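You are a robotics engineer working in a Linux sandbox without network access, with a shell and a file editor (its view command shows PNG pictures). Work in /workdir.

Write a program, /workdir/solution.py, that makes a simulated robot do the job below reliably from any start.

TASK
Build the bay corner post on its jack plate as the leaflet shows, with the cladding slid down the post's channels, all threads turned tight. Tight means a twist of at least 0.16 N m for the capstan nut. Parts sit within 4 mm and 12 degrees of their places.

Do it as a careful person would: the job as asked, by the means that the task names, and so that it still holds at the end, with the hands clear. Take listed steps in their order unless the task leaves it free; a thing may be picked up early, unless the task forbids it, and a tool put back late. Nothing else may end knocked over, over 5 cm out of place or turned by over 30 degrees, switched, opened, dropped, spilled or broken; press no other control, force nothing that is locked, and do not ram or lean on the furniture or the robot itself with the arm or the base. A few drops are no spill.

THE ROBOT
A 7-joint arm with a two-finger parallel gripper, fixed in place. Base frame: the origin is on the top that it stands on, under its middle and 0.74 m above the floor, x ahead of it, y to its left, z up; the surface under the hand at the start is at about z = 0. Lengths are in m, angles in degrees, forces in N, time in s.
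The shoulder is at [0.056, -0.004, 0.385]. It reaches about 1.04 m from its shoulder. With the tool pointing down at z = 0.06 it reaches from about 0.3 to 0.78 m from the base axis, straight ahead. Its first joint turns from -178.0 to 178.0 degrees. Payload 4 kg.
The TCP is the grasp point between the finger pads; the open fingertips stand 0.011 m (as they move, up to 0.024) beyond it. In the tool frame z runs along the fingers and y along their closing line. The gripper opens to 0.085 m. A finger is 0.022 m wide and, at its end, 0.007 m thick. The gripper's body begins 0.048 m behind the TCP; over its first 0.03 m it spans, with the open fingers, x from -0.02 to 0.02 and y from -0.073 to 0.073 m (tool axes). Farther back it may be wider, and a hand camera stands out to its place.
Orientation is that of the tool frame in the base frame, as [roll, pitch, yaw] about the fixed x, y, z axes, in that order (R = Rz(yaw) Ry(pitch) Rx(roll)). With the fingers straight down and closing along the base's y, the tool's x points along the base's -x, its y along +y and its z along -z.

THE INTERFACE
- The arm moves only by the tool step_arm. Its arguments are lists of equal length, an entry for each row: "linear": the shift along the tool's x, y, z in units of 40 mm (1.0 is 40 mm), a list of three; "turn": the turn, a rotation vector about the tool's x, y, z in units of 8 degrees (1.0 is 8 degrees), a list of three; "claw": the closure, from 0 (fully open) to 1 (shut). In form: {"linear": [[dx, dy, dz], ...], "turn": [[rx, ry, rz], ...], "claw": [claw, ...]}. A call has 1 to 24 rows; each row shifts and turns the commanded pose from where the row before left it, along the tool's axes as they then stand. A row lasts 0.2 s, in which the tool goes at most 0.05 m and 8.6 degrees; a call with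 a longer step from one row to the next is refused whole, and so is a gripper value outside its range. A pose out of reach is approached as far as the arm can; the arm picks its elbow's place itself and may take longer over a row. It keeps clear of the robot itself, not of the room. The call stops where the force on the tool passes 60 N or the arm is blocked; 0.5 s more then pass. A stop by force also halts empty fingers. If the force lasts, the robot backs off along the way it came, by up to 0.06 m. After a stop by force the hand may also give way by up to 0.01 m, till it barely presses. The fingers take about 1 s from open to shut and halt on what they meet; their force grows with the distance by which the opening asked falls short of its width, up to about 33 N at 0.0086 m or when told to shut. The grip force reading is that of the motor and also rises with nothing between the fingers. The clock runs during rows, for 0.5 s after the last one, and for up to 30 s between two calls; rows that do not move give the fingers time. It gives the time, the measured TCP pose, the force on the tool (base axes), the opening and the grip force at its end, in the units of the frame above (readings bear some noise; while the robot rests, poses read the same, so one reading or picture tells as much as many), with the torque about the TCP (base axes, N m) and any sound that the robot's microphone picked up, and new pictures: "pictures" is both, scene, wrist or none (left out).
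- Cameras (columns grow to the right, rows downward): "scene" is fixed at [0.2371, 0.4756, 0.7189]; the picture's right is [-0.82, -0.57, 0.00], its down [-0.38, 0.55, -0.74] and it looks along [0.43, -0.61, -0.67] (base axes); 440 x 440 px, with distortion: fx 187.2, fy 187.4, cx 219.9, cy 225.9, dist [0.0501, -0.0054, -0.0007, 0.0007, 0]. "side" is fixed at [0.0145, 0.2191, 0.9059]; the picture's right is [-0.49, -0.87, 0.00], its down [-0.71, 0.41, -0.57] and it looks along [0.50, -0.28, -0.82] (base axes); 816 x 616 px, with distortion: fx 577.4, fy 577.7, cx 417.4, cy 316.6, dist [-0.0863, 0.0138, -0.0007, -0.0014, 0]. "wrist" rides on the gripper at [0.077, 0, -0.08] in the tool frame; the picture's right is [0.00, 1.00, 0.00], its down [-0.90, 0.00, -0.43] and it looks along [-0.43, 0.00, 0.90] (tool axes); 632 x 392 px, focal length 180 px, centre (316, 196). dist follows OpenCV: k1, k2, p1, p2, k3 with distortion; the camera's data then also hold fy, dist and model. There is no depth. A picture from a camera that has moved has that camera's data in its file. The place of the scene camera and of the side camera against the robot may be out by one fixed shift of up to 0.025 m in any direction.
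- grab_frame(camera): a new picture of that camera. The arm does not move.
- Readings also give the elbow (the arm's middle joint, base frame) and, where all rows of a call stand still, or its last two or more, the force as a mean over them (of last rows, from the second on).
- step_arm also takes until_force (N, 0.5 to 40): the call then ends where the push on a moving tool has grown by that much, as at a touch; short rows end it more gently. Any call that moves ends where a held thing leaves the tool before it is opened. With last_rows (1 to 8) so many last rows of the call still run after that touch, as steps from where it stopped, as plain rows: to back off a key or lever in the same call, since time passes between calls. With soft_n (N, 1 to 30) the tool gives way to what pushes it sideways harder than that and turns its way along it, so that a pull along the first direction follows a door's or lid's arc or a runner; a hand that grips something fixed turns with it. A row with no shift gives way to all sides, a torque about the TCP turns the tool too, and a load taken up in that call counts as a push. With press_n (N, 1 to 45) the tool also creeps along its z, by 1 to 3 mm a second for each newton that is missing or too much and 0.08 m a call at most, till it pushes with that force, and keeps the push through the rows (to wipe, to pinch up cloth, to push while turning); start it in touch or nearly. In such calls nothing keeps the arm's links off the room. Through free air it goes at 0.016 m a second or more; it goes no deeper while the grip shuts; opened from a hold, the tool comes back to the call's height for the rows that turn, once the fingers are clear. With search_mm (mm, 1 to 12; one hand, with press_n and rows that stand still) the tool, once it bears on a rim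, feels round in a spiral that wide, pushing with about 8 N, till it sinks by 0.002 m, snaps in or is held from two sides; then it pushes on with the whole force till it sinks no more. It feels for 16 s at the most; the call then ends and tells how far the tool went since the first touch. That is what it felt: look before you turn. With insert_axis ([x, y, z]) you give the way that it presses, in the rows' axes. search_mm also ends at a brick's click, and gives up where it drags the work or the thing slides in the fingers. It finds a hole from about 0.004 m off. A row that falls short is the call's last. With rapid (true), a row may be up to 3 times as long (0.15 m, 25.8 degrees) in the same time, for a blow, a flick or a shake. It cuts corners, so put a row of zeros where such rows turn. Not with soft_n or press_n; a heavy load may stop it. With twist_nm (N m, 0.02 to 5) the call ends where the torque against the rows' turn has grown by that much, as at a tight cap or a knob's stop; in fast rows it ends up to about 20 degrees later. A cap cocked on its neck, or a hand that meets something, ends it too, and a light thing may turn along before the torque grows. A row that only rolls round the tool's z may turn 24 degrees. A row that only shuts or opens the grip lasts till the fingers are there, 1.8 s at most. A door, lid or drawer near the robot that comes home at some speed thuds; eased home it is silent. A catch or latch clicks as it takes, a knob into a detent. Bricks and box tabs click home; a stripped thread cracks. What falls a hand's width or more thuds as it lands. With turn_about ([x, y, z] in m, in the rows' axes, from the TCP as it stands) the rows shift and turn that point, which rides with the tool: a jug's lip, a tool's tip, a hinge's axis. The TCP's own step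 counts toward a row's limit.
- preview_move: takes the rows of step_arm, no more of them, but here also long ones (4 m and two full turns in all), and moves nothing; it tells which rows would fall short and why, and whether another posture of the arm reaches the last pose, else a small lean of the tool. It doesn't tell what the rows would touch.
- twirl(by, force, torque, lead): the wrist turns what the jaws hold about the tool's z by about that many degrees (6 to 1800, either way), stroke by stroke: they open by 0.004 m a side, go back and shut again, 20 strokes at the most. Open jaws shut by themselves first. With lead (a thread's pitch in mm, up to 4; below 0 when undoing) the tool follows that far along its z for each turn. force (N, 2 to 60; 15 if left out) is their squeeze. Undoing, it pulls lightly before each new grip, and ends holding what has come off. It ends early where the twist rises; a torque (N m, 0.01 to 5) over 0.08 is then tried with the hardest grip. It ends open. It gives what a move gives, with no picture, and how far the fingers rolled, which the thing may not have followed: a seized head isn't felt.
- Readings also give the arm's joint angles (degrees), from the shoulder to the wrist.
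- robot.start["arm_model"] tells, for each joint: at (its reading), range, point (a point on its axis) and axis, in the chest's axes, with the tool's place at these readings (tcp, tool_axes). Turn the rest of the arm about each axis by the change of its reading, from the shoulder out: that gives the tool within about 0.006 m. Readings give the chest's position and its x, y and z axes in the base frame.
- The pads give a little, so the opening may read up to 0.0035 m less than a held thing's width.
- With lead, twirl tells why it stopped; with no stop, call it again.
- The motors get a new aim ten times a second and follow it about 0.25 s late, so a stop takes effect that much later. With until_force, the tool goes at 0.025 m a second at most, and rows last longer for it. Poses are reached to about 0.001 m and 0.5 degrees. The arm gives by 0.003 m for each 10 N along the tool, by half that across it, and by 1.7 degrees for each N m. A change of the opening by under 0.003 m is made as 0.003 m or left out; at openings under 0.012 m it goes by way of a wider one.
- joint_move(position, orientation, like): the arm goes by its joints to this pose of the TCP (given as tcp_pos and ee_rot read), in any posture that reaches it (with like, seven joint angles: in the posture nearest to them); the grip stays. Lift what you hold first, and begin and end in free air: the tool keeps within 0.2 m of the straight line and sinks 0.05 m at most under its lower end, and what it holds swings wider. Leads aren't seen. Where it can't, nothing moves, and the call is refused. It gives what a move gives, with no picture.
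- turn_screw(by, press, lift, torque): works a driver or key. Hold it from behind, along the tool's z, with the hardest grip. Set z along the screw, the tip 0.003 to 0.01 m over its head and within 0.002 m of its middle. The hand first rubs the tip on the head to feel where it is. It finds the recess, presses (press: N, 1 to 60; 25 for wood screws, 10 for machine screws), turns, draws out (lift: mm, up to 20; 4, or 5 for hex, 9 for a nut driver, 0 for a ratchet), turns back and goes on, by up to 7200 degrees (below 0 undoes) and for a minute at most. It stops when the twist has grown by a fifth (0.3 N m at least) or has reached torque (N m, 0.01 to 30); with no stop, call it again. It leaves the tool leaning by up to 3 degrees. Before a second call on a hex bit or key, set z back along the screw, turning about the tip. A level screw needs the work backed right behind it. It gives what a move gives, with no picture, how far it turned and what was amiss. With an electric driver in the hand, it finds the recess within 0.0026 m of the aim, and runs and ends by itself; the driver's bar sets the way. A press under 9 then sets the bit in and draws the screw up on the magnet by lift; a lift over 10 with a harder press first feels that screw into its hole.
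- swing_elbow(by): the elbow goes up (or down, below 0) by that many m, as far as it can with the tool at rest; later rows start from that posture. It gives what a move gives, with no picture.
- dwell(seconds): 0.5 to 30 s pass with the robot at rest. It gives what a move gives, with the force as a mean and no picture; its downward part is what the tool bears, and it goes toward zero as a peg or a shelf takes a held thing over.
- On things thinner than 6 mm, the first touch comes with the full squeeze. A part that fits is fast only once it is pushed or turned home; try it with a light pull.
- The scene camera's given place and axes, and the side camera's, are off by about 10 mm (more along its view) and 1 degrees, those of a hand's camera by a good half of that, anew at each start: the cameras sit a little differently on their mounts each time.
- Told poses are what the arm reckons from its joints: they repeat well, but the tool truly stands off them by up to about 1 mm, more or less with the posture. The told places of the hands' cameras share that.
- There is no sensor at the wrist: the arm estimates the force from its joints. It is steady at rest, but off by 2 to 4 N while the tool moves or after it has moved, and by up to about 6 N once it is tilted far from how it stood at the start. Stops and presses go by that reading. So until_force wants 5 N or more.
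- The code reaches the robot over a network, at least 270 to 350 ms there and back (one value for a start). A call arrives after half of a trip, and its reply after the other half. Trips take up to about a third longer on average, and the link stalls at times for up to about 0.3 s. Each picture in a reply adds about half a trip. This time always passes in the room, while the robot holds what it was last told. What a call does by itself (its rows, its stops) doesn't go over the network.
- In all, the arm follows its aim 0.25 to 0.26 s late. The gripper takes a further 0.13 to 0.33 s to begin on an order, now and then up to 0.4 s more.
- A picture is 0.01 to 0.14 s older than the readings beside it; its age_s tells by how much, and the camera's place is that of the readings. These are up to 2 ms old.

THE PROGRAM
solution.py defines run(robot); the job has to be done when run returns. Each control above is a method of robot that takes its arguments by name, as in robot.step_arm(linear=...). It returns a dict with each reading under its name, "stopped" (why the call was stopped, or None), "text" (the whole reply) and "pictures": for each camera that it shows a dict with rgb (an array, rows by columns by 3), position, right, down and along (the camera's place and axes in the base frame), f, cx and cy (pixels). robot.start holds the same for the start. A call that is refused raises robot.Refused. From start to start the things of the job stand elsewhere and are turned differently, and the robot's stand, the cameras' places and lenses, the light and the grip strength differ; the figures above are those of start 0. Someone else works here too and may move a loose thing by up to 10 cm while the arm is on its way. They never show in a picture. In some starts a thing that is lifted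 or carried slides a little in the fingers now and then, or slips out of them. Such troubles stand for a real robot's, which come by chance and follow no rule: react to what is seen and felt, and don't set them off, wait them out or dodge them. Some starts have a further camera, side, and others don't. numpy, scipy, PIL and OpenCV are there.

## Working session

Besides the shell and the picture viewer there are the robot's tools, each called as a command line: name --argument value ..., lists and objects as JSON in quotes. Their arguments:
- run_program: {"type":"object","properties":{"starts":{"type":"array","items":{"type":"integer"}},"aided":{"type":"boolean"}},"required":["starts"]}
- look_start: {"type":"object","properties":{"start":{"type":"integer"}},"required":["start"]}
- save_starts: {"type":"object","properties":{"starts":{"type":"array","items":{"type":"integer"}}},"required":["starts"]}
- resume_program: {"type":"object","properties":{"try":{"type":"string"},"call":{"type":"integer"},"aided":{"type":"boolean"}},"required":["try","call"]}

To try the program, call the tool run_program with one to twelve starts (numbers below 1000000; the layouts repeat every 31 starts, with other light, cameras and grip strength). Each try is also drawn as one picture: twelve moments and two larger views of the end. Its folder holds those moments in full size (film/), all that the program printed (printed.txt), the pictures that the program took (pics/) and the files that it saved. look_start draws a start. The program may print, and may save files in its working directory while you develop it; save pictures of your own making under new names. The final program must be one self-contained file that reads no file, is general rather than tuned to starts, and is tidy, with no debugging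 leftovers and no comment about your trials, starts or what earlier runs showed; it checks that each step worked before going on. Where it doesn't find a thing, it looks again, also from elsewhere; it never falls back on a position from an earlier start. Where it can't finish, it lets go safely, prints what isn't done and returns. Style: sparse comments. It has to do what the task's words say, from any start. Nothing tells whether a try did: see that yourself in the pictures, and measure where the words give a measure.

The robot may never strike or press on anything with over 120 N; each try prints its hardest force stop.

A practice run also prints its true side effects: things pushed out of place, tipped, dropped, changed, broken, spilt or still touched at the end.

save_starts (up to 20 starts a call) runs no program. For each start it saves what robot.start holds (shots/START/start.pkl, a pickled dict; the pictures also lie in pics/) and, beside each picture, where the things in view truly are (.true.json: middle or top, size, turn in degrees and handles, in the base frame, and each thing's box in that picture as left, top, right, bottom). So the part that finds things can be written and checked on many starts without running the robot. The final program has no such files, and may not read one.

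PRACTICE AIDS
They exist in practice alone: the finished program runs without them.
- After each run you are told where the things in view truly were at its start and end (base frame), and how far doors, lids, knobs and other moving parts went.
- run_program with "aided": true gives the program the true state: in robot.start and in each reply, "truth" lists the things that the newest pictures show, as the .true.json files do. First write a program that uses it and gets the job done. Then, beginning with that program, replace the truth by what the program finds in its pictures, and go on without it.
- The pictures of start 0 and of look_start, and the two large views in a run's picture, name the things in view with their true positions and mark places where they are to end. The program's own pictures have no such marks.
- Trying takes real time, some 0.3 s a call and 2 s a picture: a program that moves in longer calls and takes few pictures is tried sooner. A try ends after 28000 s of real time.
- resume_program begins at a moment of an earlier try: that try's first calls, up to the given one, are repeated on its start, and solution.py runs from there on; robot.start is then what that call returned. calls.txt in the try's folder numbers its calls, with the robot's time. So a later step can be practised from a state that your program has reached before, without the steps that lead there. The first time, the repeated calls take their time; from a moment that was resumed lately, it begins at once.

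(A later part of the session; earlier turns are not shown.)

View /workdir/runs/061_start372/film.png

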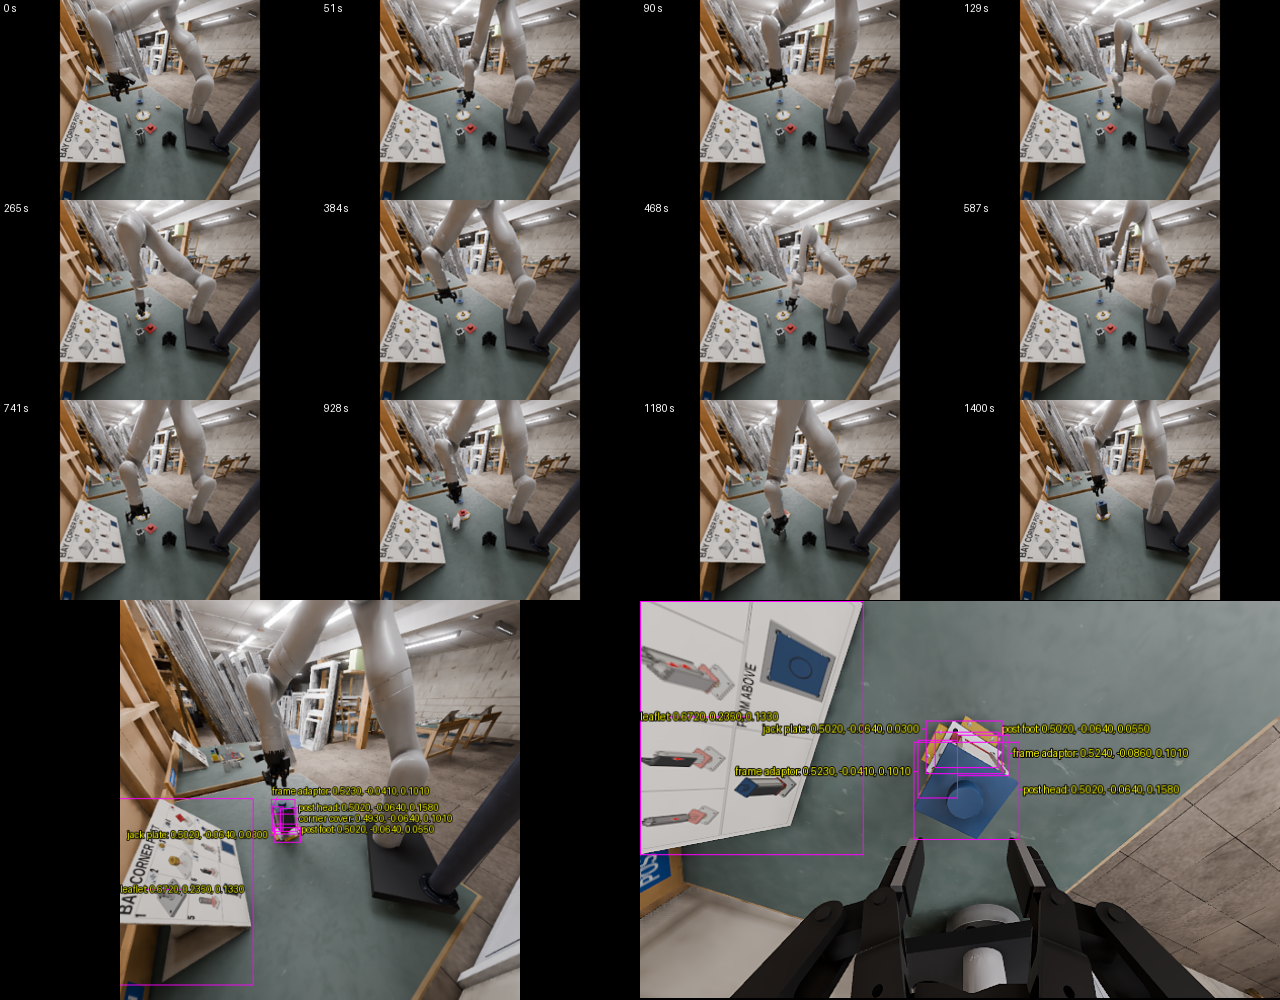

